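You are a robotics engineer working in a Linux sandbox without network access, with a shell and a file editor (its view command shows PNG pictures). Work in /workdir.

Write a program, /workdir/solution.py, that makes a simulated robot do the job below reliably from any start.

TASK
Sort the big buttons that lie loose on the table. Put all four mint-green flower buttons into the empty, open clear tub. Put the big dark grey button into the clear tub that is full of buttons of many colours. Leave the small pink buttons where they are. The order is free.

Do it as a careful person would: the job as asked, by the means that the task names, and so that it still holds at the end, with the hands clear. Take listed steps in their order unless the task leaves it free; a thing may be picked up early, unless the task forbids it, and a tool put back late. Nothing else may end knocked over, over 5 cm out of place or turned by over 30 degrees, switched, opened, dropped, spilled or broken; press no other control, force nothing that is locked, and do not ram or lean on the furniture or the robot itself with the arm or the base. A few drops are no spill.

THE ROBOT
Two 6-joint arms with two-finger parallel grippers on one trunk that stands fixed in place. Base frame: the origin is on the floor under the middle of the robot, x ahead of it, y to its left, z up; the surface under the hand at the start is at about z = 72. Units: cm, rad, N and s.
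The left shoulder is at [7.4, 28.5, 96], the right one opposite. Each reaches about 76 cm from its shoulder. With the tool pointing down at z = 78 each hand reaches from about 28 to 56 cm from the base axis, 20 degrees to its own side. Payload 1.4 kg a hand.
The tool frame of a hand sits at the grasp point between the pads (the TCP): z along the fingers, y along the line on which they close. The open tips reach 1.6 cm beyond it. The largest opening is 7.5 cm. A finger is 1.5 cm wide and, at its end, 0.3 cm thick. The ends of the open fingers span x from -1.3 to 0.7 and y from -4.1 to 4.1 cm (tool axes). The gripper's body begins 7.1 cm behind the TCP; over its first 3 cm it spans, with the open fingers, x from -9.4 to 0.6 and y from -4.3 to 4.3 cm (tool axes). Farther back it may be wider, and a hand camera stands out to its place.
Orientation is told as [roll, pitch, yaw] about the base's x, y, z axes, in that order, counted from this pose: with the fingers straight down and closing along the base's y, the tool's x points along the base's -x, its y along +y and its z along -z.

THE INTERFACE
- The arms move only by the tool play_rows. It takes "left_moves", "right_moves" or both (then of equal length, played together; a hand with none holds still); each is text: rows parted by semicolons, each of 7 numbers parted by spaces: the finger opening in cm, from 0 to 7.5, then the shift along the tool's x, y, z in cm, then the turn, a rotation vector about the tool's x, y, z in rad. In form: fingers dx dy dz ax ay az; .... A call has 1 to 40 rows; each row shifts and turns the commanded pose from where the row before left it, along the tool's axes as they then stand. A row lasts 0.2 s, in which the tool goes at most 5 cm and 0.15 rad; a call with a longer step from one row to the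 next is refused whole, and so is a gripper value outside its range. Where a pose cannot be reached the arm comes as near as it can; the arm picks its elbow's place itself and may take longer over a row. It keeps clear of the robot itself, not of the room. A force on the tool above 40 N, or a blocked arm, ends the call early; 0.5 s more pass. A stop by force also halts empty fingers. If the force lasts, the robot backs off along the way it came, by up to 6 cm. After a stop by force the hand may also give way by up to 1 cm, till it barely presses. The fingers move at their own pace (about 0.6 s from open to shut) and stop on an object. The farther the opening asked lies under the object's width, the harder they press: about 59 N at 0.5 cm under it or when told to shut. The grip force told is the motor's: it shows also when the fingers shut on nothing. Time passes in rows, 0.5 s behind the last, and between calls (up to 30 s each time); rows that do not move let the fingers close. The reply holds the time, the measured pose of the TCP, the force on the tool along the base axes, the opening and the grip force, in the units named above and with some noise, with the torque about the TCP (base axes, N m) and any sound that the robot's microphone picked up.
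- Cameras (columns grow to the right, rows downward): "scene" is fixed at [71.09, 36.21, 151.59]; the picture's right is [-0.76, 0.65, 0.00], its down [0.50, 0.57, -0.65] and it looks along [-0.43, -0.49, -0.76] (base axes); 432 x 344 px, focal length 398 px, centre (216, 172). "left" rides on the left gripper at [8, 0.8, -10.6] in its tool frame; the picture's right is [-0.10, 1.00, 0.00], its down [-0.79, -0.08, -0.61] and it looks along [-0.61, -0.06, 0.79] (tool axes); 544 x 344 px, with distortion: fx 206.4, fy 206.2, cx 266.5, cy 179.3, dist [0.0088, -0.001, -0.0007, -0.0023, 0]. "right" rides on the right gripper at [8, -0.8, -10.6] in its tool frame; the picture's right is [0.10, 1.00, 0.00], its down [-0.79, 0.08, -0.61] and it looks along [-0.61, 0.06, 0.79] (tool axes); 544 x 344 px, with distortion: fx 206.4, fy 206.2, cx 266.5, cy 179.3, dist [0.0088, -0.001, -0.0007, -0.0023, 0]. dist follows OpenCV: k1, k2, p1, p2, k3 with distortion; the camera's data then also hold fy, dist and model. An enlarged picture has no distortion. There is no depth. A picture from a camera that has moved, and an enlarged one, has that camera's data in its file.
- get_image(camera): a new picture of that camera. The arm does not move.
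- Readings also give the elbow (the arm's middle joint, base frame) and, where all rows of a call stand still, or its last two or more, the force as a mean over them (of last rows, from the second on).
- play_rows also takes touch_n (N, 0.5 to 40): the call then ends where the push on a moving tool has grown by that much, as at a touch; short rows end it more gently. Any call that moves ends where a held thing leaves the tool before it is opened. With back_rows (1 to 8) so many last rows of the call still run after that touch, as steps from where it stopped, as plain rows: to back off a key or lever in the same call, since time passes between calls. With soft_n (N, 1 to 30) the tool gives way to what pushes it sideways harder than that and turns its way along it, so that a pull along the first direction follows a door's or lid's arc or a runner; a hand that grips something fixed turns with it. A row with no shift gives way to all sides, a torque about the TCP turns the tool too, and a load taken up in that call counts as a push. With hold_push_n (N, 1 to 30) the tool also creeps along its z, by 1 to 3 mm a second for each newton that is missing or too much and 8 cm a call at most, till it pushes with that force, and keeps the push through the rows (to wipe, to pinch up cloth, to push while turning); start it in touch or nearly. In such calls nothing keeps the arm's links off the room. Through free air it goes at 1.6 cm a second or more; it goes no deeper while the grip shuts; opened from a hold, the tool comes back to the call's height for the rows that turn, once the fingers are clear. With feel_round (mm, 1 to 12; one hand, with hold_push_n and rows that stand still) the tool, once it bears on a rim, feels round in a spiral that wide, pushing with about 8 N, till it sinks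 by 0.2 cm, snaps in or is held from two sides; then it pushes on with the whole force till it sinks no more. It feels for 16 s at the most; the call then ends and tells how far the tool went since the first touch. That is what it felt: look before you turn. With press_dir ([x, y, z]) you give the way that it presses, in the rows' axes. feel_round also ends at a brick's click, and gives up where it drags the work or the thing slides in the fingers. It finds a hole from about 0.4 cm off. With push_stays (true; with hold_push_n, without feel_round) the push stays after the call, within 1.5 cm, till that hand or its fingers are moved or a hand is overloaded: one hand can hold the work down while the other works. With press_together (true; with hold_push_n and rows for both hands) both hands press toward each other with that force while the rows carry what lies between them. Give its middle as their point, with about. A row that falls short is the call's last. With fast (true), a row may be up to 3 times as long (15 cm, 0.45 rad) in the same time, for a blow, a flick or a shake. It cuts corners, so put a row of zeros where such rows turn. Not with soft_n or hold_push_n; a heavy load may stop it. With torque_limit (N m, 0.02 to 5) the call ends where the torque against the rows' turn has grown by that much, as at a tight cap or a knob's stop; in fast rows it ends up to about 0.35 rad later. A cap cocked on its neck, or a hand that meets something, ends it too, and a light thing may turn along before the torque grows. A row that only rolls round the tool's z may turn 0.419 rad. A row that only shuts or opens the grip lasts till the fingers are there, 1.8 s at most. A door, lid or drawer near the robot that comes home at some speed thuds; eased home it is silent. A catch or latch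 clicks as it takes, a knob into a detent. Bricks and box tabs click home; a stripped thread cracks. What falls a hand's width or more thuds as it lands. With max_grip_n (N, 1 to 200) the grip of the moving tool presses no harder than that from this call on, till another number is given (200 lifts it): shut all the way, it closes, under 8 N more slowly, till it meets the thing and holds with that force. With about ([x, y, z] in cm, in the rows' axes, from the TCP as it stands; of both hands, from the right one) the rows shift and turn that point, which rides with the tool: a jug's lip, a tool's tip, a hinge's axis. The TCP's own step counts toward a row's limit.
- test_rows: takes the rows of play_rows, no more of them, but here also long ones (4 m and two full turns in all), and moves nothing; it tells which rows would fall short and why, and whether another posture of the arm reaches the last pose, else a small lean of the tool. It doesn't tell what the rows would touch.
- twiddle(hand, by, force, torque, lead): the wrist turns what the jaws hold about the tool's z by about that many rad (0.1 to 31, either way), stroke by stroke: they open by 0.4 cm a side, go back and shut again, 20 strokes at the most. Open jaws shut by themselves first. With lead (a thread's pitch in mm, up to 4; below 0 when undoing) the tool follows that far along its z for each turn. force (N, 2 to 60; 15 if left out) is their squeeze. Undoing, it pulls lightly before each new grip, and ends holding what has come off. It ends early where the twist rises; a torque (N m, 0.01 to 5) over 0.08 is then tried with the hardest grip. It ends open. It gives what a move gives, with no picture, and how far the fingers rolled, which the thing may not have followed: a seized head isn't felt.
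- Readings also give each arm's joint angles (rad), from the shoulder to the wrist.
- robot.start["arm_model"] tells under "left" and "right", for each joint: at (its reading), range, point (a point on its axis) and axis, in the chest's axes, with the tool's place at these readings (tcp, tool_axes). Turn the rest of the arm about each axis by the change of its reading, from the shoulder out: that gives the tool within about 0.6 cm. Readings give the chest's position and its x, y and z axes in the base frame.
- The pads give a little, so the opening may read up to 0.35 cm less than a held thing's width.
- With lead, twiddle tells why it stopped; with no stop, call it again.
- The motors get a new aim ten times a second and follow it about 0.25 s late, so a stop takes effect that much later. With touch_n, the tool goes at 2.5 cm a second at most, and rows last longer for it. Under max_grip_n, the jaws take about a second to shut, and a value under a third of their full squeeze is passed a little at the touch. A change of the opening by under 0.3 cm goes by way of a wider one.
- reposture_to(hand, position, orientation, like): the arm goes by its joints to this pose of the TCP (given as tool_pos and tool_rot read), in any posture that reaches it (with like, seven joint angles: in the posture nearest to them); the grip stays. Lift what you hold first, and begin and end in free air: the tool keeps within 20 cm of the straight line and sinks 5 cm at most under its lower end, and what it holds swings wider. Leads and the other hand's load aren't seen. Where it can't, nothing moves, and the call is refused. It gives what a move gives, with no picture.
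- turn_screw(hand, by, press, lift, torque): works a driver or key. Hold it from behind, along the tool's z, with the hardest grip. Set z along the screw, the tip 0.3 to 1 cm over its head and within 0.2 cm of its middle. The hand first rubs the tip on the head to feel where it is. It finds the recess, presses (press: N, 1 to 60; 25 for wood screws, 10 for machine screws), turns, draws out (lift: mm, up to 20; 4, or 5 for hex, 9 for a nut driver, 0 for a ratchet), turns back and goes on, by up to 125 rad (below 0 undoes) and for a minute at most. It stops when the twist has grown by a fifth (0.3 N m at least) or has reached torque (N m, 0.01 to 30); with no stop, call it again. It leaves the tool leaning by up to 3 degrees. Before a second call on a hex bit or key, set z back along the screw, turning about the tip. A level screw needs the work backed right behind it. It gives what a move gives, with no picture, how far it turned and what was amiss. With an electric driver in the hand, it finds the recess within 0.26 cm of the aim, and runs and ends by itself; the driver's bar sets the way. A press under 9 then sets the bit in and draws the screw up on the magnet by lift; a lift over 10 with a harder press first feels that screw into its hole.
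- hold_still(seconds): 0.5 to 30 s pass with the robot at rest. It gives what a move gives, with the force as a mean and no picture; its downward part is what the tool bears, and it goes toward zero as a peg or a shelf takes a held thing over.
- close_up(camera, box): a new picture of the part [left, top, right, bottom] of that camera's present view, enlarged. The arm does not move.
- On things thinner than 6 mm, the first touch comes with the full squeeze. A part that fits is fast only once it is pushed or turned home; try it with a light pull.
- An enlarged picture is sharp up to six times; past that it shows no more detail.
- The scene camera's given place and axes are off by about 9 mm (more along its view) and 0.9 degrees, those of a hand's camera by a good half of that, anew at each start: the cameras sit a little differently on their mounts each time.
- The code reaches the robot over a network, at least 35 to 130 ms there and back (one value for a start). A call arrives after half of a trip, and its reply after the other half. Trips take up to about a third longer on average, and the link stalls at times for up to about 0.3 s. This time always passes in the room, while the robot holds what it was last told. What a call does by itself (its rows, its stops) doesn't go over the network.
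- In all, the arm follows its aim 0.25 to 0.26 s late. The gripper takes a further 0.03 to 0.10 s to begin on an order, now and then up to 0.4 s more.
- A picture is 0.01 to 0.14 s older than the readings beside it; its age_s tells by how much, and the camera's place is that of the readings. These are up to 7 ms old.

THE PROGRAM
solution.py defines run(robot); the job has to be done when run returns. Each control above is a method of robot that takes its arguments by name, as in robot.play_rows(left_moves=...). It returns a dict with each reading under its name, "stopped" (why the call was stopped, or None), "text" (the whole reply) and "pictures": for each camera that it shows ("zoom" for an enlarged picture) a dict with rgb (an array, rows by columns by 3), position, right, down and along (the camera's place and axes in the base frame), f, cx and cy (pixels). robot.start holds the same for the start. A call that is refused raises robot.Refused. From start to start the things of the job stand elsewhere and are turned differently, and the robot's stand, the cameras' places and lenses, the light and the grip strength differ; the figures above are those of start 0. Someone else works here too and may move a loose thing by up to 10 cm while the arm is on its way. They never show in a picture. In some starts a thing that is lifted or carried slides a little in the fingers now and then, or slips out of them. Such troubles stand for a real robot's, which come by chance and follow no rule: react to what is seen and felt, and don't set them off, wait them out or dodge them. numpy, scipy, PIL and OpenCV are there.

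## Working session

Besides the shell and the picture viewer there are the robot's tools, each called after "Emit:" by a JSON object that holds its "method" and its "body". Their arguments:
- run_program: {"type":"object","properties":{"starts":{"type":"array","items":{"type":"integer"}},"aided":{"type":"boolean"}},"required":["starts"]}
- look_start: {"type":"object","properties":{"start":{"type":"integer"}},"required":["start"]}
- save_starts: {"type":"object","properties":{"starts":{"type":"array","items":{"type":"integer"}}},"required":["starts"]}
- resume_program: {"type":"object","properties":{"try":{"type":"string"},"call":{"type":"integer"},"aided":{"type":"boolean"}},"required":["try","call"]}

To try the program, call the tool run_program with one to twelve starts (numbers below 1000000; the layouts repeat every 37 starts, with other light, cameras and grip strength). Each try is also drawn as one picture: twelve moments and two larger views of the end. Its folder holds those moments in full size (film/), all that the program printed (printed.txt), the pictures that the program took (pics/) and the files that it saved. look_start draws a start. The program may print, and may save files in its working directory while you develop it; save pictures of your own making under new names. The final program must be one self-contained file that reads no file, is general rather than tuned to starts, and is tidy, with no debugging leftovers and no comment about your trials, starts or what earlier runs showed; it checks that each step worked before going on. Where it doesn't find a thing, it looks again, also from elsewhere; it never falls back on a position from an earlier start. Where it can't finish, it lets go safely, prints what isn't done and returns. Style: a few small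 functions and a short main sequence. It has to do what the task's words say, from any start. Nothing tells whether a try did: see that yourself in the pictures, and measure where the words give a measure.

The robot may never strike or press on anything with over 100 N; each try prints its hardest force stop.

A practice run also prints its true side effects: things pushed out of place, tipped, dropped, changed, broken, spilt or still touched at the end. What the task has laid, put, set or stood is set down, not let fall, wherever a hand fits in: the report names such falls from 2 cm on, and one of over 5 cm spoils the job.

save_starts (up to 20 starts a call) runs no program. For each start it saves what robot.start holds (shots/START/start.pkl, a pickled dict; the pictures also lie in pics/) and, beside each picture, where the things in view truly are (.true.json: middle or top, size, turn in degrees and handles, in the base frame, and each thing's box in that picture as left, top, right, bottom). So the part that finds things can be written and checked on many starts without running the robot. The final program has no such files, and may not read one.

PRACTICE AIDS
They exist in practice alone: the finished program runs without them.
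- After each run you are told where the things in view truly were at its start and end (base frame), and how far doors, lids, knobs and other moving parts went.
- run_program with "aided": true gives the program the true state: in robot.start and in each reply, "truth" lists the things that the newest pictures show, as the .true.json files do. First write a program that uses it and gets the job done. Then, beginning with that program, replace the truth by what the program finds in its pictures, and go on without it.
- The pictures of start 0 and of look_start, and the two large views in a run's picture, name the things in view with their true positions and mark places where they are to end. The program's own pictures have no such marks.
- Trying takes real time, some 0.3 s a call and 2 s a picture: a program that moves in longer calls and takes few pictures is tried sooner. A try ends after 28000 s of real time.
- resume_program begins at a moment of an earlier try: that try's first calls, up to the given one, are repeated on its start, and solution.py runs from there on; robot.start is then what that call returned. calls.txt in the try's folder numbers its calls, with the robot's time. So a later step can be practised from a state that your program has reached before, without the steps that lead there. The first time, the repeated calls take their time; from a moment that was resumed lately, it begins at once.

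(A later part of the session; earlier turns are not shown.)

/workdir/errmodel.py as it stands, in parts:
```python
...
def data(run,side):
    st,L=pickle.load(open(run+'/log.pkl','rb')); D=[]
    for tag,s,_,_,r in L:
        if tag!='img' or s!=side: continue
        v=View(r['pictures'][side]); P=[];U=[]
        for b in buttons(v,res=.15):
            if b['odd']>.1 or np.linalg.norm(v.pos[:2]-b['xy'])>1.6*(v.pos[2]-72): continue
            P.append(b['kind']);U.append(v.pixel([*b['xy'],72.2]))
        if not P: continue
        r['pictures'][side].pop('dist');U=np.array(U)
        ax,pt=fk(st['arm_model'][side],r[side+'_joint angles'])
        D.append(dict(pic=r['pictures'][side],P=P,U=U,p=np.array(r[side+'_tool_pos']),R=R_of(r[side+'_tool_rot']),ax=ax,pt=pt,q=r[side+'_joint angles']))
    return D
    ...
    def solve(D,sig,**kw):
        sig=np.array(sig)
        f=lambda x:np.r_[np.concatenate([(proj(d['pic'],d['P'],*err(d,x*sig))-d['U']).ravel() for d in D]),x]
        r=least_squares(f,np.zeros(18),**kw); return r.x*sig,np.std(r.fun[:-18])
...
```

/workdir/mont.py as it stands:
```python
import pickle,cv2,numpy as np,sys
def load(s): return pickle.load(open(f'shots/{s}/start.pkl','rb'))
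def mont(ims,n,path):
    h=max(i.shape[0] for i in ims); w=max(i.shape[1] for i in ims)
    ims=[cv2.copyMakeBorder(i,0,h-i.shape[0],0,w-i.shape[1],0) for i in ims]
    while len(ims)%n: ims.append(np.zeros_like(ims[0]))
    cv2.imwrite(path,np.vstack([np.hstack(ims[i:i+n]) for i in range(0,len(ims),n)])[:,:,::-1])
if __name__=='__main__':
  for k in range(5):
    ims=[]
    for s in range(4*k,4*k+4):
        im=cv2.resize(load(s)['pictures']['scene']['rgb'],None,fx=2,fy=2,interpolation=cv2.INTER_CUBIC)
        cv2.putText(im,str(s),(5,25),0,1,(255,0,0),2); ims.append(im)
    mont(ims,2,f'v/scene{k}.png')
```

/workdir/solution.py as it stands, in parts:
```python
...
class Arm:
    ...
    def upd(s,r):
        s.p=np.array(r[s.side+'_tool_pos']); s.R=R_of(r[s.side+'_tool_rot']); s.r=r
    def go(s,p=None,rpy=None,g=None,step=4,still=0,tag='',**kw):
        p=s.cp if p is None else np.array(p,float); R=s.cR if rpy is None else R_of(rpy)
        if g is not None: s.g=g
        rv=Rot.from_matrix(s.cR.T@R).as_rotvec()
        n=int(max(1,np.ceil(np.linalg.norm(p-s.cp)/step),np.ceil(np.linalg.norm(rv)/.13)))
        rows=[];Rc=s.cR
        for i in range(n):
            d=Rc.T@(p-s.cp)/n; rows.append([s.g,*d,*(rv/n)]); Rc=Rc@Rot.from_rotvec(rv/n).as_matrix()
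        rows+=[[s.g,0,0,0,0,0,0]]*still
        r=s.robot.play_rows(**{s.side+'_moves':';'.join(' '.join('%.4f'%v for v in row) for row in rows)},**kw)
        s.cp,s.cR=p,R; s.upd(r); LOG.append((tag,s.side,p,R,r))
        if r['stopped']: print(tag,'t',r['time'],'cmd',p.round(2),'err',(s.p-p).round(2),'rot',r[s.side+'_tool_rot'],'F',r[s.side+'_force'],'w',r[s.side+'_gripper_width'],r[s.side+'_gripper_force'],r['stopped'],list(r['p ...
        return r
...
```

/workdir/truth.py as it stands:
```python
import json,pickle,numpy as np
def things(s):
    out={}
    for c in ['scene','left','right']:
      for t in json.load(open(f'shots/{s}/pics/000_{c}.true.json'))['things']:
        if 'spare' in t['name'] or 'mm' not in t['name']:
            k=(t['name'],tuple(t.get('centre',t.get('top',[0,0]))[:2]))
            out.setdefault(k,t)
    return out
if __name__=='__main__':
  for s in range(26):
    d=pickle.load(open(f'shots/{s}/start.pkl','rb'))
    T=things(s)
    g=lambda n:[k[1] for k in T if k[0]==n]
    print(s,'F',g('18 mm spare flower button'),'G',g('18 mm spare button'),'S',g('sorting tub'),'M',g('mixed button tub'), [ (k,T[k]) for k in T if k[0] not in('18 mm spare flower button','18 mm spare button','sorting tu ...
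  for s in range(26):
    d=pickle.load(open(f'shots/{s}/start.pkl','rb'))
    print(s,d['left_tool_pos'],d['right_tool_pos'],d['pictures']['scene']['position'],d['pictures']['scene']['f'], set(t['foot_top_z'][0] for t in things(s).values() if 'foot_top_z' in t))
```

View /workdir/v/a.png

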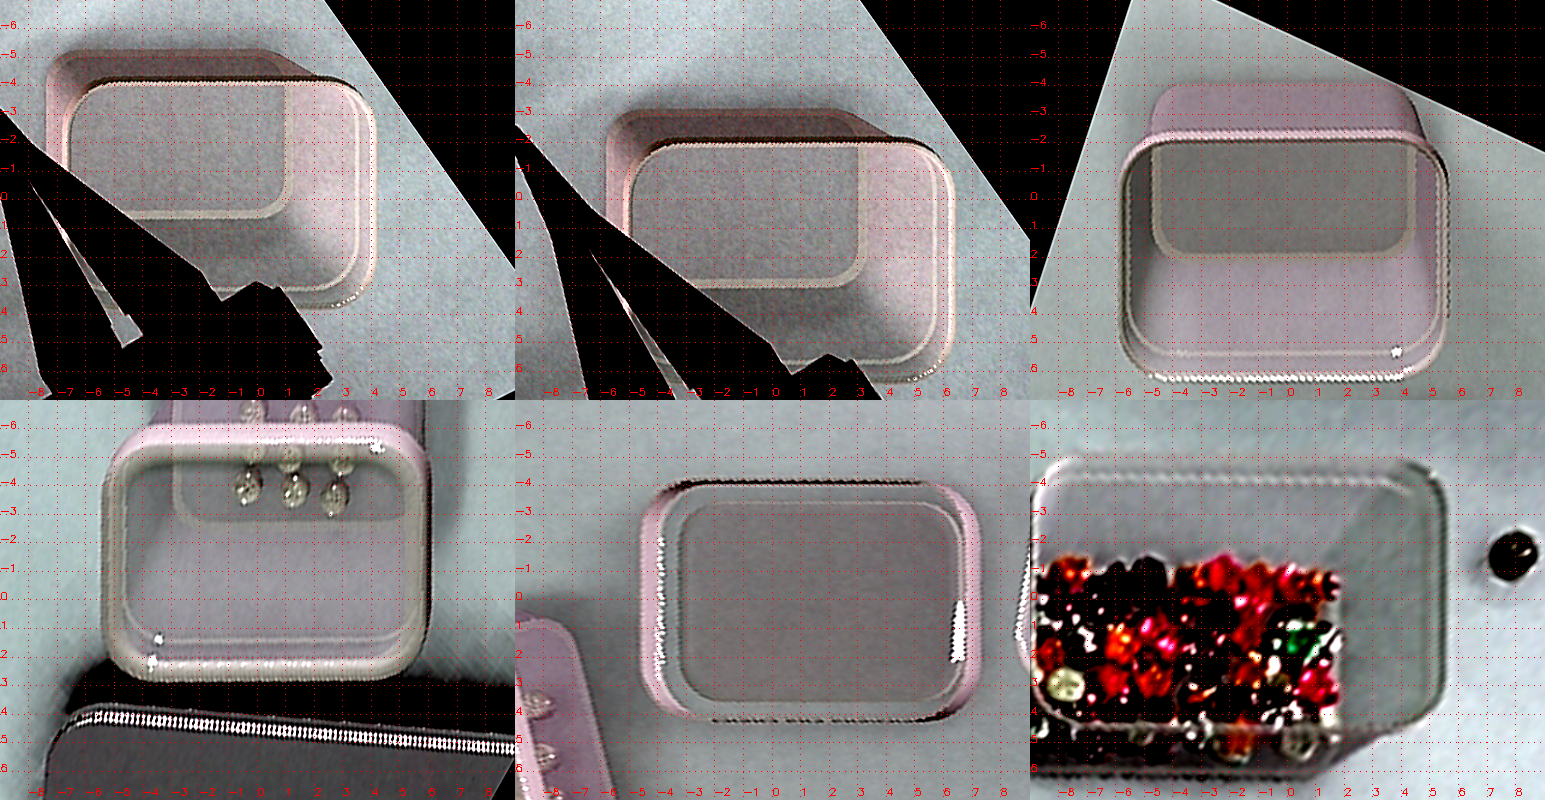

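```bash
cd /workdir; mkdir -p src; cat > src/a_head.py <<'E'
"""Sort the loose big buttons: mint flowers into the empty tub, the grey one into the full tub.

Lengths are in cm and angles in rad; places are in the base frame unless said otherwise.
"""
from collections import namedtuple
from itertools import product

import cv2
import numpy as np
from scipy import ndimage
from scipy.optimize import least_squares
from scipy.spatial.transform import Rotation

TABLE = 72.0
BUTTON_Z = TABLE + 0.2
AREA = np.array([[10.0, -58.0], [70.0, 48.0]])      # the part of the table that the arms reach

Shape = namedtuple("Shape", "rim floor height")
Tub = namedtuple("Tub", "shape xy angle score contents")
Button = namedtuple("Button", "kind xy area crowding")
EMPTY_TUB = Shape(rim=(10.9, 7.9), floor=(9.1, 6.1), height=4.0)
FULL_TUB = Shape(rim=(14.5, 9.3), floor=(12.6, 7.4), height=4.6)


def turn(vector):
    return Rotation.from_rotvec(vector).as_matrix()


def distance(a, b):
    return np.linalg.norm(np.subtract(a, b), axis=-1)


E
cat > src/b_vision.py <<'E'
# ---------------------------------------------------------------- seeing

class View:
    """An undistorted picture, in log brightness, with the camera that took it."""

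    def __init__(self, picture):
        self.position = np.array(picture["position"], float)
        self.axes = np.array([picture["right"], picture["down"], picture["along"]], float)
        self.lens = np.array([[picture["f"], 0, picture["cx"]],
                              [0, picture.get("fy", picture["f"]), picture["cy"]], [0, 0, 1]])
        rgb = np.ascontiguousarray(picture["rgb"])
        if "dist" in picture:
            maps = cv2.initUndistortRectifyMap(self.lens, np.array(picture["dist"], float), None,
                                               self.lens, rgb.shape[1::-1], cv2.CV_32FC1)
            rgb = cv2.remap(rgb, *maps, cv2.INTER_CUBIC, borderMode=cv2.BORDER_REPLICATE)
        self.image = np.log(rgb + 8.0, dtype=np.float32)
        self.free = np.ones(rgb.shape[:2], np.uint8)

    def pixel(self, points):
        rays = (np.asarray(points) - self.position) @ (self.lens @ self.axes).T
        return rays[..., :2] / np.maximum(rays[..., 2:], 1e-3)

    def plan(self, box, z, cell):
        """The box of the level plane at z as seen from above, and which of its cells are in sight."""
        x, y = np.meshgrid(*(np.arange(low, high, cell) for low, high in np.transpose(box)))
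        pixels = np.float32(np.clip(self.pixel(np.dstack([x, y, np.full_like(x, z)])), -9, 9999))
        image = cv2.remap(self.image, pixels, None, cv2.INTER_LINEAR, borderMode=cv2.BORDER_REPLICATE)
        return image, cv2.remap(self.free, pixels, None, cv2.INTER_NEAREST) > 0


def around(xy, radius):
    return np.array([np.subtract(xy, radius), np.add(xy, radius)])


def blur(image, sigma):
    return cv2.GaussianBlur(np.float32(image), (0, 0), sigma)


def edges(image, seen, cell):
    """Edge directions as (cos, sin) of twice their normal's angle, and how speckled each place is."""
    layers = np.dstack([blur(image.mean(2), 0.06 / cell), blur(image[..., 0] - image[..., 1], 0.12 / cell)])
    dy, dx = np.gradient(layers, cell, axis=(0, 1))
    tensor = np.dstack([(dx * dx - dy * dy).sum(2), 2 * (dx * dy).sum(2), (dx * dx + dy * dy).sum(2)])
    seen = ndimage.minimum_filter(seen, 2 * int(0.4 / cell) + 1)
    tensor = blur(tensor * seen[..., None], 0.1 / cell)
    grain = 4 * np.median(tensor[..., 2][seen]) + 0.002 if seen.any() else 1
    wide = blur(tensor, 0.2 / cell)
    speckle = wide[..., 2] - np.hypot(wide[..., 0], wide[..., 1])
    return tensor[..., :2] / (tensor[..., 2:] + grain), speckle / (wide[..., 2] + 4 * grain)


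def outline_distance(xy, size, angle):
    """Signed distance from a tub's rounded outline about the origin; negative inside."""
    corner = 0.19 * size[1]
    beyond = np.abs(xy @ turn([0, 0, angle])[:2, :2]) - np.divide(size, 2) + corner
    return distance(np.maximum(beyond, 0), 0) + np.minimum(beyond.max(-1), 0) - corner


def match_outline(field, size, angle, cell):
    """How well the edges in field follow the outline, for each place of its middle."""
    steps = np.arange(-int(9 / cell), int(9 / cell) + 1) * cell
    away = outline_distance(np.dstack(np.meshgrid(steps, steps)), size, angle)
    ny, nx = np.gradient(away, cell)
    weight = np.exp(-(away / 0.16) ** 2)
    weight /= weight.sum()
    return sum(cv2.filter2D(field[..., i].copy(), -1, weight * part, borderType=cv2.BORDER_CONSTANT)
               for i, part in enumerate([nx * nx - ny * ny, 2 * nx * ny]))


def find_tubs(view, shape, box):
    """Places where the picture shows a rim of this shape over its floor, the best first."""
    cell = 0.2
    rim, _ = edges(*view.plan(box, TABLE + shape.height - 0.1, cell / 2), cell / 2)
    floor, speckle = edges(*view.plan(box, TABLE + 0.1, cell / 2), cell / 2)
    rim, floor = (blur(field, 0.7)[::2, ::2] for field in (rim, floor))
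    angles = np.radians(np.arange(0, 180, 4))
    parts = np.array([[match_outline(rim, shape.rim, a, cell), match_outline(floor, shape.floor, a, cell)] for a in angles])
    scores = parts.sum(1)
    best = scores.max(0)
    peaks = np.argwhere((best == ndimage.maximum_filter(best, int(8 / cell))) & (best > 0.25))
    cells = np.dstack(np.indices(speckle.shape)[::-1]) * cell / 2
    tubs = []
    for row, column in peaks:
        place, k = np.array([column, row]) * cell, scores[:, row, column].argmax()
        inside = outline_distance(cells - place, shape.floor, angles[k]) < -0.8
        tubs.append(Tub(shape, box[0] + place, angles[k], parts[k,:,row, column], speckle[inside].mean()))
    return sorted(tubs, key=lambda tub: -tub.score.sum())


E
cat > t_tub.py <<'E'
from mont import *
import truth,time
exec(open('src/a_head.py').read()+open('src/b_vision.py').read())
np.set_printoptions(precision=2,suppress=True,linewidth=200)
for s in range(26):
    v=View(load(s)['pictures']['scene']); T=truth.things(s)
    S=[k[1] for k in T if k[0]=='sorting tub'][0]; M=[k[1] for k in T if k[0]=='mixed button tub'][0]
    t0=time.time();c=find_tubs(v,EMPTY_TUB,AREA)
    m=find_tubs(v,FULL_TUB,around(M,12))[0]
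    print(s,' | '.join('%s%s %s %.2f'%('*' if distance(t.xy,S)<3.5 else '',t.xy.round(),t.score,t.contents) for t in c[:3]),'  M',m.xy-M,m.score,'%.2f'%m.contents)
print(time.time()-t0)
E
python3 t_tub.py
```

```text
0 [ 58. -48.] [0.66 0.49] 0.25 | *[ 54. -21.] [0.56 0.56] 0.09 | [57.  5.] [0.52 0.44] 0.04   M [0.4 0.2] [0.61 0.45] 0.65
1 [ 30. -31.] [0.64 0.53] 0.04 | [37. 19.] [0.34 0.42] 0.65 | [ 53. -31.] [0.55 0.13] 0.07   M [ 2.4 -1.6] [0.74 0.45] 0.63
2 *[ 27. -21.] [0.76 0.73] 0.04 | [55.  7.] [0.64 0.21] 0.01 | [30.  4.] [0.43 0.41] 0.49   M [0.6 1.2] [0.6  0.42] 0.53
3 *[ 33. -27.] [0.64 0.57] 0.09 | [44.  5.] [0.37 0.36] 0.60 | [14. -5.] [0.12 0.44] 0.31   M [0.  0.6] [0.52 0.43] 0.63
4 *[ 26. -17.] [0.68 0.61] 0.04 | [35.  7.] [0.37 0.43] 0.65 | [40.  4.] [0.48 0.3 ] 0.52   M [-1.4 -1.8] [0.76 0.46] 0.54
5 *[ 36. -22.] [0.66 0.58] 0.05 | [41.  1.] [0.35 0.39] 0.55 | [57.  6.] [0.48 0.13] 0.02   M [-2.2 -0.8] [0.5  0.41] 0.59
6 *[ 45. -27.] [0.74 0.63] 0.06 | [ 59. -30.] [0.85 0.19] 0.06 | [ 15. -25.] [0.38 0.31] 0.04   M [-0.4 -2.2] [0.65 0.38] 0.55
7 [ 64. -43.] [0.64 0.59] 0.21 | *[ 45. -23.] [0.67 0.52] 0.04 | [ 61. -31.] [0.79 0.34] 0.10   M [1.2 0.6] [0.65 0.51] 0.61
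8 *[ 23. -28.] [0.54 0.6 ] 0.05 | [56.  9.] [0.43 0.36] 0.04 | [36. 19.] [0.36 0.36] 0.49   M [-1.6 -2. ] [0.57 0.44] 0.53
9 *[ 34. -30.] [0.72 0.66] 0.04 | [ 16. -14.] [0.54 0.46] 0.03 | [63.  4.] [0.57 0.22] 0.03   M [-2.  2.] [0.53 0.38] 0.51
10 *[ 56. -13.] [0.65 0.61] 0.03 | [ 61. -33.] [0.69 0.28] 0.05 | [44.  7.] [0.46 0.4 ] 0.61   M [ 0.4 -2. ] [0.7  0.46] 0.65
11 *[ 41. -19.] [0.7  0.71] 0.04 | [ 14. -30.] [0.44 0.42] 0.03 | [15. 11.] [0.42 0.42] 0.04   M [ 0.4 -1.6] [0.59 0.38] 0.60
12 *[ 44. -20.] [0.63 0.65] 0.06 | [ 55. -37.] [0.77 0.35] 0.07 | [38.  0.] [0.4  0.31] 0.59   M [ 0.4 -0. ] [0.62 0.44] 0.62
13 *[ 33. -23.] [0.56 0.57] 0.05 | [62.  2.] [0.57 0.29] 0.05 | [ 15. -16.] [0.43 0.39] 0.02   M [-0.2  1.6] [0.41 0.35] 0.49
14 *[ 49. -15.] [0.6  0.64] 0.04 | [ 54. -31.] [0.78 0.08] 0.07 | [61.  8.] [0.5  0.21] 0.03   M [-2.6  3.4] [0.43 0.38] 0.37
15 *[ 45. -18.] [0.66 0.65] 0.06 | [ 25. -27.] [0.41 0.3 ] 0.06 | [45.  8.] [0.37 0.31] 0.51   M [ 0.6 -0.6] [0.65 0.46] 0.48
16 *[ 53. -15.] [0.76 0.73] 0.04 | [ 14. -22.] [0.03 0.67] 0.04 | [ 14. -40.] [0.07 0.61] 0.04   M [-10.8  -2.6] [0.27 0.28] 0.19
17 *[ 42. -16.] [0.81 0.73] 0.03 | [23.  6.] [0.33 0.45] 0.55 | [16.  6.] [0.26 0.42] 0.10   M [0.4 1.8] [0.78 0.41] 0.45
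18 [ 63. -40.] [0.6  0.54] 0.10 | *[ 37. -20.] [0.45 0.48] 0.04 | [48. 17.] [0.59 0.27] 0.55   M [-0.4 -1.2] [0.69 0.51] 0.55
19 *[ 48. -17.] [0.71 0.59] 0.07 | [ 53. -34.] [0.73 0.17] 0.04 | [41. 13.] [0.31 0.45] 0.60   M [1.8 0.2] [0.59 0.42] 0.57
20 *[ 27. -18.] [0.6  0.45] 0.06 | [ 55. -29.] [0.79 0.07] 0.05 | [33. 11.] [0.45 0.38] 0.63   M [ 0.  -1.2] [0.78 0.57] 0.60
21 [ 20. -24.] [0.65 0.62] 0.02 | [ 50. -40.] [0.65 0.54] 0.23 | [ 47. -27.] [0.82 0.3 ] 0.05   M [-3.2 -0.6] [0.63 0.54] 0.53
22 *[ 35. -10.] [0.57 0.61] 0.06 | [63.  6.] [0.62 0.29] 0.06 | [30.  5.] [0.4  0.35] 0.52   M [ 0.4 -1. ] [0.47 0.43] 0.47
23 *[ 42. -15.] [0.79 0.8 ] 0.02 | [57.  7.] [0.62 0.37] 0.03 | [34.  6.] [0.43 0.38] 0.52   M [-0.6  0. ] [0.65 0.4 ] 0.58
24 *[46. -9.] [0.67 0.69] 0.05 | [62. 11.] [0.62 0.3 ] 0.06 | [16.  8.] [0.33 0.38] 0.02   M [ 0.  -0.8] [0.52 0.39] 0.52
25 [ 55. -33.] [0.83 0.37] 0.06 | *[ 43. -15.] [0.49 0.6 ] 0.07 | [63.  7.] [0.39 0.39] 0.03   M [0.2 0.2] [0.57 0.4 ] 0.53
3.61985445022583
```

```bash
cd /workdir; cat > src/a_head.py <<'E'
"""Sort the loose big buttons: mint flowers into the empty tub, the grey one into the full tub.

Lengths are in cm and angles in rad. Places are in the base frame unless said otherwise,
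and a "height" is that of the fingertips above the table.
"""
from collections import Counter, namedtuple
from itertools import product

import cv2
import numpy as np
from scipy import ndimage
from scipy.cluster.hierarchy import fclusterdata
from scipy.optimize import least_squares

Shape = namedtuple("Shape", "rim floor height filled_to")
Tub = namedtuple("Tub", "shape xy angle fit speckle")
Button = namedtuple("Button", "kind xy area")
Aim = namedtuple("Aim", "xy heading tilt")

TABLE = 72.0
BUTTON_Z = TABLE + 0.2
AREA = np.array([[10.0, -58.0], [70.0, 48.0]])      # the part of the table that the arms reach
WANTED = {"mint": 4, "grey": 1}
BUTTON_AREA = {"mint": 2.1, "grey": 2.6, "pink": 1.0}
TUB_SHAPE = {"mint": Shape(rim=(10.9, 7.9), floor=(9.1, 6.1), height=4.0, filled_to=0.2),
             "grey": Shape(rim=(14.5, 9.3), floor=(12.6, 7.4), height=4.6, filled_to=1.3)}

TRAVEL_HEIGHT = 7.0
OPENING = 3.1
TIP_Z = 1.6
# Cross sections of a finger: distance from its tip, tool x of its sloping edge, thickness.
FINGER = [(0, -0.55, 0.25), (0.5, -1.0, 0.3), (2.6, -2.85, 0.65), (3.4, -3.55, 1.0), (4.0, -4.1, 1.25),
          (4.6, -4.65, 1.5), (5.2, -5.3, 1.8), (5.8, -6.3, 2.1), (6.8, -9.4, 2.6)]
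FINGER_BACK = 0.6                                   # tool x of its straight edge


class Trouble(Exception):
    """A step did not work out."""


def turn(vector):
    return cv2.Rodrigues(np.array(vector, float))[0]


def turn_vector(matrix):
    return cv2.Rodrigues(np.array(matrix[:3, :3]))[0].ravel()


def frame(rotation, position):
    matrix = np.eye(4)
    matrix[:3, :3], matrix[:3, 3] = rotation, position
    return matrix


def carried(pose, points):
    return np.asarray(points) @ pose[:3, :3].T + pose[:3, 3]


def distance(a, b=0):
    return np.linalg.norm(np.subtract(a, b), axis=-1)


def around(xy, radius):
    return np.array([np.subtract(xy, radius), np.add(xy, radius)])


def nearest(things, xy, within):
    return min((t for t in things if distance(t.xy, xy) < within), key=lambda t: distance(t.xy, xy), default=None)


def outline_distance(xy, size, angle):
    """Signed distance from a tub's rounded outline about the origin; negative inside."""
    corner = 0.19 * size[1]
    beyond = np.abs(xy @ turn([0, 0, angle])[:2, :2]) - np.divide(size, 2) + corner
    return distance(np.maximum(beyond, 0)) + np.minimum(beyond.max(-1), 0) - corner


def finger_points(opening, sides=(-1, 1)):
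    """Points on the fingers, in the tool frame."""
    return np.array([[x, side * (opening / 2 + out), TIP_Z - up]
                     for side in sides for up, front, thickness in FINGER
                     for x in np.linspace(front, FINGER_BACK, 4) for out in (0, thickness)])


def tool_pose(aim, height):
    """The pose with the fingertips over aim.xy, their line level, leaning by aim.tilt along the heading."""
    rotation = turn([0, 0, aim.heading]) @ turn([0, np.pi - aim.tilt, 0])
    pinch = [np.clip(2 * aim.tilt, -0.25, 0.3), 0, TIP_Z]
    return frame(rotation, [*aim.xy, TABLE + height] - rotation @ pinch)


E
cat > src/b_vision.py <<'E'
# ---------------------------------------------------------------- seeing

class View:
    """An undistorted picture, in log brightness, with the camera that took it."""

    def __init__(self, picture):
        self.told_pose = frame(np.transpose([picture[k] for k in ("right", "down", "along")]), picture["position"])
        self.pose = self.told_pose
        self.lens = np.array([[picture["f"], 0, picture["cx"]],
                              [0, picture.get("fy", picture["f"]), picture["cy"]], [0, 0, 1]])
        rgb = np.ascontiguousarray(picture["rgb"])
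        if "dist" in picture:
            maps = cv2.initUndistortRectifyMap(self.lens, np.array(picture["dist"], float), None,
                                               self.lens, rgb.shape[1::-1], cv2.CV_32FC1)
            rgb = cv2.remap(rgb, *maps, cv2.INTER_CUBIC, borderMode=cv2.BORDER_REPLICATE)
        self.image = np.log(rgb + 8.0, dtype=np.float32)
        self.free = np.ones(rgb.shape[:2], np.uint8)
        self.arm = self.joints = None

    def pixel(self, points):
        rays = carried(np.linalg.inv(self.pose), points) @ self.lens.T
        return rays[..., :2] / np.maximum(rays[..., 2:], 1e-3)

    def on_table(self, pixels):
        rays = np.c_[pixels, np.ones(len(pixels))] @ (self.pose[:3, :3] @ np.linalg.inv(self.lens)).T
        return self.pose[:2, 3] + rays[:, :2] * (BUTTON_Z - self.pose[2, 3]) / rays[:, 2:]

    def hide(self, points):
        hull = cv2.convexHull(np.int32(np.clip(self.pixel(points), -9999, 9999)))
        cv2.fillConvexPoly(self.free, hull, 0)

    def plan(self, box, z, cell):
        """The box of the level plane at z as seen from above, and which of its cells are in sight."""
        x, y = np.meshgrid(*(np.arange(low, high, cell) for low, high in np.transpose(box)))
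        pixels = np.float32(np.clip(self.pixel(np.dstack([x, y, np.full_like(x, z)])), -9, 9999))
        image = cv2.remap(self.image, pixels, None, cv2.INTER_LINEAR, borderMode=cv2.BORDER_REPLICATE)
        return image, cv2.remap(self.free, pixels, None, cv2.INTER_NEAREST) > 0


def blur(image, sigma):
    return cv2.GaussianBlur(np.float32(image), (0, 0), sigma)


def sharp_scene(robot, zoom=2.5):
    """The scene camera's view, pieced together from enlarged pictures where it shows the work area."""
    view = View(robot.get_image(camera="scene")["pictures"]["scene"])
    size = np.array(view.free.shape[::-1])
    area = view.pixel([[x, y, TABLE] for x, y in product(*np.linspace(*(AREA + [[6], [-6]]), 20).T)])
    view.image = cv2.resize(view.image, None, fx=zoom, fy=zoom, interpolation=cv2.INTER_CUBIC)
    view.free = np.ones(view.image.shape[:2], np.uint8)
    view.lens = [[zoom, 0, (zoom - 1) / 2], [0, zoom, (zoom - 1) / 2], [0, 0, 1]] @ view.lens
    for corner in product(np.linspace(0, 1 - 1 / zoom, 3), repeat=2):
        low, high = np.round(size * corner), np.round(size * corner + size / zoom)
        if ((area > low) & (area < high)).all(1).any():
            tile = View(robot.close_up(camera="scene", box=[int(v) for v in (*low, *high)])["pictures"]["zoom"])
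            fade = np.minimum(ndimage.distance_transform_cdt(np.pad(tile.free[3:-3, 3:-3], 3)) / 30, 1)
            image, fade = (cv2.warpPerspective(np.float32(part), view.lens @ np.linalg.inv(tile.lens),
                                               view.free.shape[::-1]) for part in (tile.image, fade))
            bright = (fade > 0.5) & (image[..., 1] >= np.median(tile.image[..., 1]))
            image += np.median((view.image - image)[bright], axis=0)
            view.image += fade[..., None] * (image - view.image)
    return view


def contrast(view, box, cell):
    """The table from above, as each colour's difference from the table's own."""
    image, seen = view.plan(box, BUTTON_Z, cell)
    if not seen.any():
        return 0 * image, seen
    plain = ndimage.minimum_filter(seen, 2 * int(0.4 / cell) + 1)
    step = int(0.8 / cell)
    closest = ndimage.distance_transform_edt(~plain[::step, ::step], return_distances=False, return_indices=True)
    table = ndimage.median_filter(blur(image, 1.5)[::step, ::step][tuple(closest)], (9, 9, 1))
    return blur(image - cv2.resize(table, seen.shape[::-1]), 0.8), seen


def find_buttons(view, box=AREA, cell=0.1):
    """Round patches of a button's colour and size that lie in mostly plain surroundings."""
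    change, seen = contrast(view, box, cell)
    green, dark = change[..., 1] - change[..., 0], -change.mean(2)
    odd = (np.abs(green) > 0.2) | (dark > 0.8) | (np.abs(change[..., 1] - change[..., 2]) > 0.2)
    xy = box[0] + np.dstack(np.indices(seen.shape)[::-1]) * cell
    disc = cv2.getStructuringElement(cv2.MORPH_ELLIPSE, (int(0.45 / cell) | 1,) * 2)
    greyness = dark - 3 * np.maximum(np.abs(green) - 0.15, 0)
    found = []
    for kind, strength, levels in (("mint", green, (0.2, 0.12, 0.07)), ("pink", -green, (0.5, 0.25)),
                                   ("grey", greyness, (0.75, 0.55, 0.35))):
        patches = []
        for level in levels:
            mask = cv2.morphologyEx(np.uint8((strength > level) & seen), cv2.MORPH_CLOSE, disc)
            mask = cv2.morphologyEx(np.uint8(ndimage.binary_fill_holes(mask)), cv2.MORPH_OPEN, disc)
            for contour in cv2.findContours(mask, cv2.RETR_EXTERNAL, cv2.CHAIN_APPROX_SIMPLE)[0]:
                m = cv2.moments(cv2.convexHull(contour))
                area = (np.sqrt(m["m00"]) + 0.6) ** 2 * cell ** 2
                if 0.65 < area / BUTTON_AREA[kind] < 1.5 and \
                        np.hypot(m["mu20"] - m["mu02"], 2 * m["mu11"]) < 0.3 * (m["mu20"] + m["mu02"]):
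                    patches.append(Button(kind, box[0] + np.array([m["m10"], m["m01"]]) / m["m00"] * cell, area))
        for patch in sorted(patches, key=lambda p: abs(p.area - BUTTON_AREA[kind])):
            if not nearest(found, patch.xy, 1.0):
                away = distance(xy, patch.xy)
                if seen[away < 0.9].all() and (odd & seen)[(away > 1.3) & (away < 2.2)].mean() < 0.3:
                    found.append(patch)
    return found


def edges(view, box, z, cell):
    """Edges in the plane at z, as (cos, sin) of twice their normal's angle, and how speckled each place is."""
    image, seen = view.plan(box, z, cell)
    layers = np.dstack([blur(image.mean(2), 0.06 / cell), blur(image[..., 0] - image[..., 1], 0.12 / cell)])
    dy, dx = np.gradient(layers, cell, axis=(0, 1))
    tensor = np.dstack([(dx * dx - dy * dy).sum(2), 2 * (dx * dy).sum(2), (dx * dx + dy * dy).sum(2)])
    seen = ndimage.minimum_filter(seen, 2 * int(0.4 / cell) + 1)
    tensor = blur(tensor * seen[..., None], 0.1 / cell)
    grain = 4 * np.percentile(tensor[..., 2][seen], 35) + 0.002 if seen.any() else 1
    wide = blur(tensor, 0.2 / cell)
    speckle = wide[..., 2] - np.hypot(wide[..., 0], wide[..., 1])
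    return tensor[..., :2] / (tensor[..., 2:] + grain), speckle / (wide[..., 2] + 4 * grain)


def match_outline(field, size, angle, cell):
    """How well the edges in field follow the outline, for each place of its middle."""
    steps = np.arange(-int(9 / cell), int(9 / cell) + 1) * cell
    away = outline_distance(np.dstack(np.meshgrid(steps, steps)), size, angle)
    ny, nx = np.gradient(away, cell)
    weight = np.exp(-(away / 0.16) ** 2)
    return sum(cv2.filter2D(field[..., i].copy(), -1, weight * part / weight.sum(), borderType=cv2.BORDER_CONSTANT)
               for i, part in enumerate([nx * nx - ny * ny, 2 * nx * ny]))


def find_tubs(view, shape, box=AREA, cell=0.2):
    """Places where the picture shows a rim of this shape above its floor."""
    rim, _ = edges(view, box, TABLE + shape.height - 0.1, cell / 2)
    floor, speckle = edges(view, box, TABLE + 0.1, cell / 2)
    rim, floor, speckle = (blur(field, 0.7)[::2, ::2] for field in (rim, floor, speckle))
    angles = np.radians(np.arange(0, 180, 4))
    fits = np.dstack([match_outline(rim, shape.rim, a, cell) + match_outline(floor, shape.floor, a, cell)
                      for a in angles]) / 2
    best = fits.max(2)
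    xy = box[0] + np.dstack(np.indices(best.shape)[::-1]) * cell
    tubs = []
    for peak in zip(*np.nonzero((best == ndimage.maximum_filter(best, int(8 / cell))) & (best > 0.25))):
        angle = angles[fits[peak].argmax()]
        inside = outline_distance(xy - xy[peak], shape.floor, angle) < -0.8
        tubs.append(Tub(shape, xy[peak], angle, best[peak], speckle[inside].mean()))
    return tubs


def find_fingertips(views):
    """The fingertips' corners in the tool frame, and the pixels where one hand's pictures show them."""
    brightness = np.percentile([view.image.mean(2) for view in views], 70, axis=0)
    corners = np.array([[FINGER_BACK - 0.05, side * (OPENING / 2 + 0.12), TIP_Z - 0.02] for side in (-1, 1)])
    view, pixels = views[0], []
    for u, v in np.int32(view.pixel(carried(view.arm.forward(view.joints + view.arm.offsets), corners))) - 20:
        window = cv2.resize(np.exp(brightness[v:v + 40, u:u + 40]), None, fx=5, fy=5, interpolation=cv2.INTER_CUBIC)
        rows, columns = np.nonzero(window < np.percentile(window, [3, 60]).mean())
        pixels.append([u + columns[rows < rows.min() + 5].mean() / 5 - 0.4, v + rows.min() / 5 - 0.5])
    return corners, np.array(pixels)


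E
cat > src/c_arm.py <<'E'
# ---------------------------------------------------------------- moving

class Arm:
    """One arm with its hand camera; poses are true ones, that is corrected by the calibration."""

    MOVING = [0, 1, 3, 4, 5, 6]

    def __init__(self, robot, side):
        self.robot, self.side, self.outward = robot, side, 1 if side == "left" else -1
        model = {key: np.array(value, float) for key, value in robot.start["arm_model"][side].items()}
        chest = frame(np.transpose(robot.start["chest axes"]), robot.start["chest position"])
        self.axes = model["axis"][self.MOVING] @ chest[:3, :3].T
        self.points = carried(chest, model["point"][self.MOVING])
        self.rest, self.limits = model["at"][self.MOVING], model["range"][self.MOVING].T
        self.rest_pose = chest @ frame(model["tool_axes"].T, model["tcp"])
        self.offsets, self.mount, self.sag = np.zeros(6), np.eye(4), 0.0
        self.grip = OPENING
        self.read(robot.start)

    def forward(self, joints, jacobian=False):
        pose, columns = frame(np.eye(3), [0, 0, -self.sag]), []
        for axis, point, angle in zip(self.axes, self.points, joints - self.rest):
            columns.append((pose[:3, :3] @ axis, carried(pose, point)))
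            rotation = turn(axis * angle)
            pose = pose @ frame(rotation, point - rotation @ point)
        pose = pose @ self.rest_pose
        if not jacobian:
            return pose
        axes, points = np.swapaxes(columns, 0, 1)
        return pose, np.c_[np.cross(axes, pose[:3, 3] - points) / 20, axes].T

    def inverse(self, goal, joints):
        """The joint angles near the given ones that reach the goal, or None."""
        for _ in range(30):
            pose, jacobian = self.forward(joints, jacobian=True)
            miss = np.r_[(goal - pose)[:3, 3] / 20, turn_vector(goal[:3, :3] @ pose[:3, :3].T)]
            if distance(miss) < 3e-4:
                return joints
            step = np.linalg.solve(jacobian.T @ jacobian + 1e-3 * np.eye(6), jacobian.T @ miss)
            joints = joints + step / max(1, 2 * np.abs(step).max())
        return None

    def bearing(self, xy):
        return np.arctan2(*(xy - self.points[0, :2])[::-1])

    def posture(self, aim, height, margin=0.0):
        """The joint angles for the aim, or None where they are not this far within their limits."""
        joints = self.inverse(tool_pose(aim, height), np.r_[self.bearing(aim.xy) * self.axes[0, 2], 0.7, 1.7, 0.7, 1.57, 0])
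        margins = margin * np.array([1, 1, 3.5, 1, 1, 1])
        if joints is None or ((joints - self.offsets < self.limits[0] + margins) |
                              (joints - self.offsets > self.limits[1] - margin)).any():
            return None
        return joints

    def read(self, reply):
        roll, pitch, yaw = reply[self.side + "_tool_rot"]
        rotation = turn([0, 0, yaw]) @ turn([0, pitch, 0]) @ turn([roll, 0, 0]) @ turn([0, np.pi, 0])
        told = np.array(reply[self.side + "_joint angles"])[self.MOVING]
        exact = self.inverse(frame(rotation, reply[self.side + "_tool_pos"]), told)
        self.joints = told if exact is None else exact
        self.width = reply[self.side + "_gripper_width"]

    @property
    def pose(self):
        return self.forward(self.joints + self.offsets)

    @property
    def height(self):
        return carried(self.pose, finger_points(self.width))[:, 2].min() - TABLE

    @property
    def holds(self):
        return self.grip == 0 and self.width > 0.15

    def miss(self, aim):
        return distance(tool_pose(aim, 0)[:2, 3], self.pose[:2, 3])

    def rows(self, aim, height, step, start=None):
        """Rows that swing the joints evenly to the aim while the height changes steadily."""
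        first = self.joints + self.offsets if start is None else start
        last = self.posture(aim, height)
        if last is None:
            raise Trouble(f"the {self.side} arm cannot reach {np.round(aim.xy)}")
        ends = [self.forward(joints)[2, 3] for joints in (first, last)]
        for count in range(1, 400):
            path = []
            for joints, z in zip(np.linspace(first, last, count + 1), np.linspace(*ends, count + 1)):
                path.append(self.forward(joints - self.offsets))
                path[-1][2, 3] += z - self.forward(joints)[2, 3]
            moves = [np.linalg.solve(a, b) for a, b in zip(path, path[1:])]
            rows = np.array([[*move[:3, 3], *turn_vector(move)] for move in moves])
            if distance(rows[:, :3]).max() <= step and distance(rows[:, 3:]).max() <= 0.14:
                return list(rows)

    def text(self, rows):
        return {self.side + "_moves": "; ".join(" ".join(f"{v:.4f}" for v in (self.grip, *row)) for row in rows)}

    def play(self, rows, **options):
        """Play the rows and come to rest; tells whether nothing stopped them."""
        rows = [*rows, np.zeros(6)]
        for first in range(0, len(rows), 40):
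            reply = self.robot.play_rows(**self.text(rows[first:first + 40]), **options)
            self.read(reply)
            trace(self, rows, reply, options)  #D
            if reply["stopped"]:
                return False
        return True

    def move(self, aim, height, step=3.5, **options):
        self.last_aim = aim, height  #D
        return self.play(self.rows(aim, height, step), **options)

    def shift_up(self, rise, step=1.0, **options):
        count = int(abs(rise) / step) + 1
        return self.play([np.r_[self.forward(self.joints)[2, :3] * rise / count, 0, 0, 0]] * count, **options)

    def set_grip(self, opening):
        self.grip = opening
        self.play([np.zeros(6)])

    def rise(self):
        for _ in range(3):
            if self.height < TRAVEL_HEIGHT - 1.0:
                self.shift_up(TRAVEL_HEIGHT - self.height)

    def travel(self, aim, height=TRAVEL_HEIGHT):
        self.rise()
        if not self.move(aim, height):
            raise Trouble(f"the {self.side} arm was stopped on its way")

    def can_go(self, aim, *heights):
        """Whether the arm gets to the aim at these heights in turn, well clear of its limits and its body."""
        postures = [self.posture(aim, height, margin=0.14) for height in heights]
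        if any(posture is None for posture in postures):
            return False
        rows = [row for height, start in zip(heights, [None, *postures]) for row in self.rows(aim, height, 5, start)]
        return len(rows) <= 40 and "would fall short" not in self.robot.test_rows(**self.text(rows))["text"]

    def correct(self, view):
        told = self.forward(view.joints) + frame(np.eye(3), [0, 0, self.sag]) - np.eye(4)
        view.pose = self.forward(view.joints + self.offsets) @ self.mount @ np.linalg.solve(told, view.told_pose)

    def look(self, close=False):
        """A view from the hand, or an enlarged one of the fingertips, with the gripper masked out."""
        if close:
            view = View(self.robot.close_up(camera=self.side, box=[160, 62, 374, 197])["pictures"]["zoom"])
        else:
            view = View(self.robot.get_image(camera=self.side)["pictures"][self.side])
        view.arm, view.joints = self, self.joints
        self.correct(view)
        for side in (-1, 1):
            view.hide(carried(self.pose, finger_points(self.width, [side])))
        view.hide(carried(self.pose, list(product((-9.4, FINGER_BACK), (-5, 5), (-5.6, -12)))))
        keep(view, close)  #D
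        return view


E
cat > src/d_calib.py <<'E'
# ---------------------------------------------------------------- surveying

def park(arm):
    arm.travel(Aim(np.array([21.0, 46.0 * arm.outward]), 0.8 * arm.outward, 0.0), 24.0)


def sweep(arm):
    """Pictures of the arm's half of the table, from varied postures."""
    views = []
    for x, y, height, heading, tilt in ((31, 38, 24, 0, 0), (41, 32, 21, 0, 0.3), (38, 24, 14, 1.3, 0),
                                        (32, 8, 20, 0.7, 0), (28, 8, 24, -0.3, 0), (46, 10, 17, -0.3, 0.35),
                                        (35, 12, 16, -1.8, 0), (31, 20, 10, -0.4, 0.1)):
        aim = Aim(np.array([x, y * arm.outward], float), heading * arm.outward, tilt)
        if arm.posture(aim, height) is not None and arm.move(aim, height):
            views.append(arm.look())
    park(arm)
    return views


def plain_sightings(view):
    """The buttons that the view shows at not too flat an angle."""
    height = view.pose[2, 3] - TABLE
    return [b for b in find_buttons(view) if distance(b.xy, view.pose[:2, 3]) < 1.9 * height]


def calibrate(arms, scene, views):
    """Fit joint offsets and camera mounts so that all pictures agree on the buttons and show the fingertips right.

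    Corrects the arms and the views in place and returns the scene camera's correction.
    """
    views = [scene, *views]
    sightings = [plain_sightings(view) for view in views]
    pixels = [view.pixel(np.reshape([[*b.xy, BUTTON_Z] for b in seen], (-1, 3))) for view, seen in zip(views, sightings)]
    kinds = [100 * list(BUTTON_AREA).index(b.kind) for seen in sightings for b in seen]
    if len(kinds) < 8:
        raise Trouble("too few buttons are in sight")
    spread = np.array([0.1 + (view.arm is not None) * 0.006 * distance([*b.xy, TABLE], view.pose[:3, 3]) ** 2
                       / (view.pose[2, 3] - TABLE) for view, seen in zip(views, sightings) for b in seen])
    own = [[view for view in views if view.arm is arm] for arm in arms]
    tips = [(group[0], *find_fingertips(group)) for group in own if group]
    likely = np.r_[[0.012] * 3, [0.8] * 3, ([0.02, 0.04, 0.04, 0.06, 0.04, 0.06] + [0.007] * 3 + [0.35] * 3) * len(arms)]

    def places(unknowns):
        errors = (unknowns * likely).reshape(-1, 6)
        scene.pose = scene.told_pose @ frame(turn(errors[0, :3]), errors[0, 3:])
        for arm, offsets, mount in zip(arms, errors[1::2], errors[2::2]):
            arm.offsets, arm.mount = offsets, frame(turn(mount[:3]), mount[3:])
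        for view in views[1:]:
            view.arm.correct(view)
        return np.vstack([view.on_table(seen) for view, seen in zip(views, pixels)])

    def misfit(unknowns, average, slack):
        xy = places(unknowns)
        apart = (xy - average @ xy) / (spread[:, None] * slack)
        fingers = [view.pixel(carried(view.arm.forward(view.joints + view.arm.offsets), corners)) - seen
                   for view, corners, seen in tips]
        return np.r_[(apart / (1 + distance(apart)[:, None] ** 2 / 4) ** 0.35).ravel(), np.ravel(fingers) / 0.4, unknowns]

    unknowns = np.zeros(len(likely))
    for gap in (7, 5, 3.5, 2.5, 2, 1.5, 1.5):
        groups = fclusterdata(np.c_[places(unknowns), kinds], gap, "distance", method="average")
        weights = (groups[:, None] == groups) / spread ** 2
        unknowns = least_squares(misfit, unknowns, args=(weights / weights.sum(1)[:, None], gap / 1.5), max_nfev=12).x
    say('calib n', len(kinds), 'groups', sorted(Counter(groups).values()), 'rms', np.std(misfit(unknowns, weights / weights.sum(1)[:, None], 1)[:2 * len(kinds)]), 'x', unknowns.round(1))  #D
    places(unknowns)
    return np.linalg.solve(scene.told_pose, scene.pose)


E
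cat > src/z_dev.py <<'E'
import pickle, time as _time
np.set_printoptions(precision=2, suppress=True, linewidth=220)
DEV = dict(views=[], truth=None, t=0)
def say(*a):
    print('[%.0f]' % DEV['t'], *[('%.2f' % v if isinstance(v, (float, np.floating)) else v) for v in a])
def keep(view, tag):
    DEV['views'].append(dict(tag=tag, t=DEV['t'], rgb=np.uint8(np.clip(np.exp(view.image) - 7.5, 0, 255)), free=view.free, lens=view.lens, view=view, told_pose=view.told_pose,
        side=view.arm.side if view.arm else None, joints=view.joints, width=view.arm.width if view.arm else None, tool=view.arm.pose if view.arm else None, truth=DEV['truth']))
    say('   view', len(DEV['views']) - 1, tag)
def trace(arm, rows, reply, options):
    DEV['t'] = reply['time']
    aim, h = getattr(arm, 'last_aim', (None, None))
    e = ''
    if aim:
        d = np.linalg.solve(tool_pose(aim, arm.height), arm.pose); e = '%s %s' % (d[:2, 3], np.degrees(turn_vector(d)).round(1))
    say('   ', arm.side[0], len(rows), 'dz %.2f' % sum(r[2] for r in rows), 'h', arm.height, 'err', e, 'w', arm.width, 'F', reply[arm.side + '_force'], options or '', (reply['stopped'] or '')[:110], [(k, v) for k, v in reply.items() if 'sound' in k or 'short' in k or 'heard' in k] or '')
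class Spy:
    def __init__(s, r): s.r = r; s.start = r.start; s.Refused = r.Refused
    def __getattr__(s, n):
        def f(**k):
            o = getattr(s.r, n)(**k)
            if o.get('pictures') and o.get('truth'): DEV['truth'] = [t for t in o['truth'] if 'spare' in t['name'] or 'tub' in t['name']]
            if n == 'test_rows': say('    test', o['text'][:150].replace('\n', ' '))
            return o
        return f
_run = run
def run(robot):
    t0 = _time.process_time()
    try: _run(Spy(robot))
    finally:
        for d in DEV['views']: d['pose'] = d.pop('view').pose
        pickle.dump(({k: v for k, v in robot.start.items()}, DEV['views']), open('log.pkl', 'wb'))
        print('\n' * 1 + ' ' * 3000 + 'cpu %.0f' % (_time.process_time() - t0), DEV.get('sum', ''))
E
cat > build.py <<'E'
import sys,glob
final='final' in sys.argv
files=[f for f in sorted(glob.glob('src/*.py')) if not(final and 'z_dev' in f)]
s=''.join(open(f).read() for f in files)
if final: s=''.join(l for l in s.splitlines(True) if not l.rstrip().endswith('#D')).rstrip()+'\n'
open('solution.py','w').write(s); compile(s,'s','exec'); print(len(s.splitlines()),'lines')
E
cat > src/e_main.py <<'E'
def run(robot):
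    arms = [Arm(robot, side) for side in ("left", "right")]
    for arm in arms:
        park(arm)
    scene = sharp_scene(robot)
    keep(scene, 'scene')  #D
    views = [view for arm in arms for view in sweep(arm)]
    calibrate(arms, scene, views)
    T = robot.start['truth']
    for t in T:
        if 'spare' in t['name']:
            xy = np.array(t['centre'][:2]); b = nearest(find_buttons(scene), xy, 3)
            say('scene err', xy, b and b.xy - xy, b and b.area)
    for t in T:
        if 'spare' in t['name'] or 'tub' in t['name']:
            xy = np.array(t.get('centre', t.get('top'))[:2]); arm = arms[0] if t['name'] in ('18 mm spare button', 'mixed button tub') else arms[1]
            for tilt, yaw in ((0, 0), (.2, 0), (.4, 0), (.6, 0), (0, 1.2), (0, -1.2)):
                aim = Aim(xy, arm.bearing(xy) + yaw, tilt)
                if arm.can_go(aim, 7): break
            arm.travel(aim); v = arm.look()
            if 'spare' in t['name']:
                b = nearest(find_buttons(v, around(xy, 10)), xy, 3); say('hand err', xy, b and b.xy - xy, b and b.area)
            park(arm)


E
python3 build.py
```

```text
533 lines
```

Emit:
{"method": "run_program", "body": {"starts": [0,1], "aided": true}}

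```text
start 0: the program ran to its end; ended at 115 s after 73 calls; force stops 0; side effects: none; picture: runs/006_start0/film.png
truly, at the start (base frame, cm): 18 mm spare flower button middle [42.6, -15.3, 72.2], turned -51.0 degrees; sorting tub middle [53.5, -22.4, 74.0], turned -106.0 degrees; 18 mm spare flower button middle [41.2, -6.1, 72.2], turned 104.0 degrees; 18 mm spare flower button middle [31.0, -28.1, 72.2], turned -48.0 degrees; 18 mm spare flower button middle [25.5, -37.0, 72.2], turned 71.0 degrees; 18 mm spare button middle [33.7, 27.7, 72.2], turned -22.0 degrees; mixed button tub top [37.9, 5.1, 72.2], turned -67.0 degrees; 15 mm flower button middle [32.7, 6.3, 73.1], turned -30.0 degrees; 12.5 mm flower button middle [31.5, 5.4, 72.7], turned 14.0 degrees; 12.5 mm flower button middle [32.4, 3.5, 72.6], turned -38.0 degrees; 15 mm flower button middle [32.7, 6.1, 72.8], turned 14.0 degrees; 10 mm button middle [32.9, 2.3, 72.6], turned -133.0 degrees; 12.5 mm domed button middle [33.8, 4.6, 72.8], turned 159.0 degrees; 12.5 mm domed button middle [32.6, 4.6, 72.5], turned -167.0 degrees; 15 mm button middle [34.2, 2.4, 72.8], turned 74.0 degrees; 12.5 mm button middle [33.9, 5.8, 72.7], turned -59.0 degrees
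truly, at the end (base frame, cm): 18 mm spare flower button middle [42.6, -15.3, 72.2], turned -51.0 degrees; sorting tub middle [53.5, -22.4, 74.0], turned -106.0 degrees; 18 mm spare flower button middle [41.2, -6.1, 72.2], turned 104.0 degrees; 18 mm spare flower button middle [31.0, -28.1, 72.2], turned -48.0 degrees; 18 mm spare flower button middle [25.5, -37.0, 72.2], turned 71.0 degrees; 18 mm spare button middle [33.7, 27.7, 72.2], turned -22.0 degrees; mixed button tub top [37.9, 5.1, 72.2], turned -67.0 degrees; sorting tub lid middle [53.5, -37.5, 72.3], turned -6.0 degrees; shirt button tub lid middle [58.0, -49.0, 75.9], turned -82.0 degrees; shirt button tub middle [58.0, -49.0, 74.0], turned -82.0 degrees
                                                                                                                                                                                                                                                                                                                                                                                                                                                                                                                                                                                                                                                                                                                                                                                                                                                                                                                                                                                                                                                                                                                                                                                                                                                                                                                                                                                                                                                                                                                                                                                                                                                                                                                                   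                                                                                                                                                                                                                                                                                                                                                                                                                                                                                                                                                                                                                                                                                                                                                                                                                                                         cpu 16

start 1: the program ran to its end; ended at 109 s after 71 calls; force stops 0; side effects: none; picture: runs/006_start1/film.png
truly, at the start (base frame, cm): 18 mm spare flower button middle [23.4, -9.7, 72.2], turned -151.0 degrees; sorting tub middle [26.0, -30.6, 74.0], turned -57.0 degrees; 18 mm spare flower button middle [25.3, -16.5, 72.2], turned -97.0 degrees; 18 mm spare flower button middle [26.4, -20.8, 72.2], turned -129.0 degrees; 18 mm spare flower button middle [38.6, -16.0, 72.2], turned 114.0 degrees; 18 mm spare button middle [43.7, 31.7, 72.2], turned 16.0 degrees; mixed button tub top [35.1, 19.1, 72.2], turned -43.0 degrees; 15 mm domed button middle [33.1, 13.3, 72.5], turned 24.0 degrees; 10 mm button middle [31.7, 14.5, 72.6], turned -109.0 degrees; 12.5 mm flower button middle [30.8, 15.3, 72.6], turned -14.0 degrees; 15 mm button middle [32.9, 15.1, 72.8], turned 98.0 degrees; 15 mm domed button middle [33.8, 14.4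, 72.7], turned 134.0 degrees; 12.5 mm flower button middle [29.2, 16.7, 72.7], turned 38.0 degrees; 12.5 mm flower button middle [35.0, 14.3, 72.8], turned 102.0 degrees; 12.5 mm domed button middle [30.5, 16.5, 72.5], turned -142.0 degrees; 15 mm flower button middle [29.9, 18.0, 73.1], turned -6.0 degrees
truly, at the end (base frame, cm): sorting tub middle [26.0, -30.6, 74.0], turned -57.0 degrees; 18 mm spare flower button middle [25.3, -16.5, 72.2], turned -97.0 degrees; 18 mm spare flower button middle [26.4, -20.8, 72.2], turned -129.0 degrees; 18 mm spare flower button middle [38.6, -16.0, 72.2], turned 114.0 degrees; 18 mm spare button middle [43.7, 31.7, 72.2], turned 16.0 degrees; mixed button tub top [35.1, 19.1, 72.2], turned -43.0 degrees; 10 mm button middle [36.8, 25.3, 72.6], turned -139.0 degrees; 12.5 mm flower button middle [36.5, 24.8, 72.7], turned -43.0 degrees; 12.5 mm button middle [35.7, 23.8, 72.9], turned 28.0 degrees; 12.5 mm flower button middle [35.9, 24.5, 72.4], turned 96.0 degrees; 15 mm flower button middle [34.9, 23.2, 72.7], turned -12.0 degrees; shirt button tub lid middle [53.0, -44.0, 75.9], turned -82.0 degrees; 15 mm flower button middle [33.8, 22.1, 73.0], turned 56.0 degrees; 15 mm flower button middle [33.8, 22.1, 72.7], turned -167.0 degrees; 12.5 mm flower button middle [35.3, 22.9, 72.4], turned 127.0 degrees; 12.5 mm flower button middle [37.0, 23.9, 72.4], turned -76.0 degrees
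                                                                                                                                                                                                                                                                                                                                                                                                                                                                                                                                                                                                                                                                                                                                                                                                                                                                                                                                                                                                                                                                                                                                                                                                                                                                                                                                                                                                                                                                                                                                                                                                                                                                                                                                                                                                                                                                                                                                                                                                                                                                                                                                                                                                                                                                                                                                                                                                                                                                                                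                                                                                            cpu 16
```

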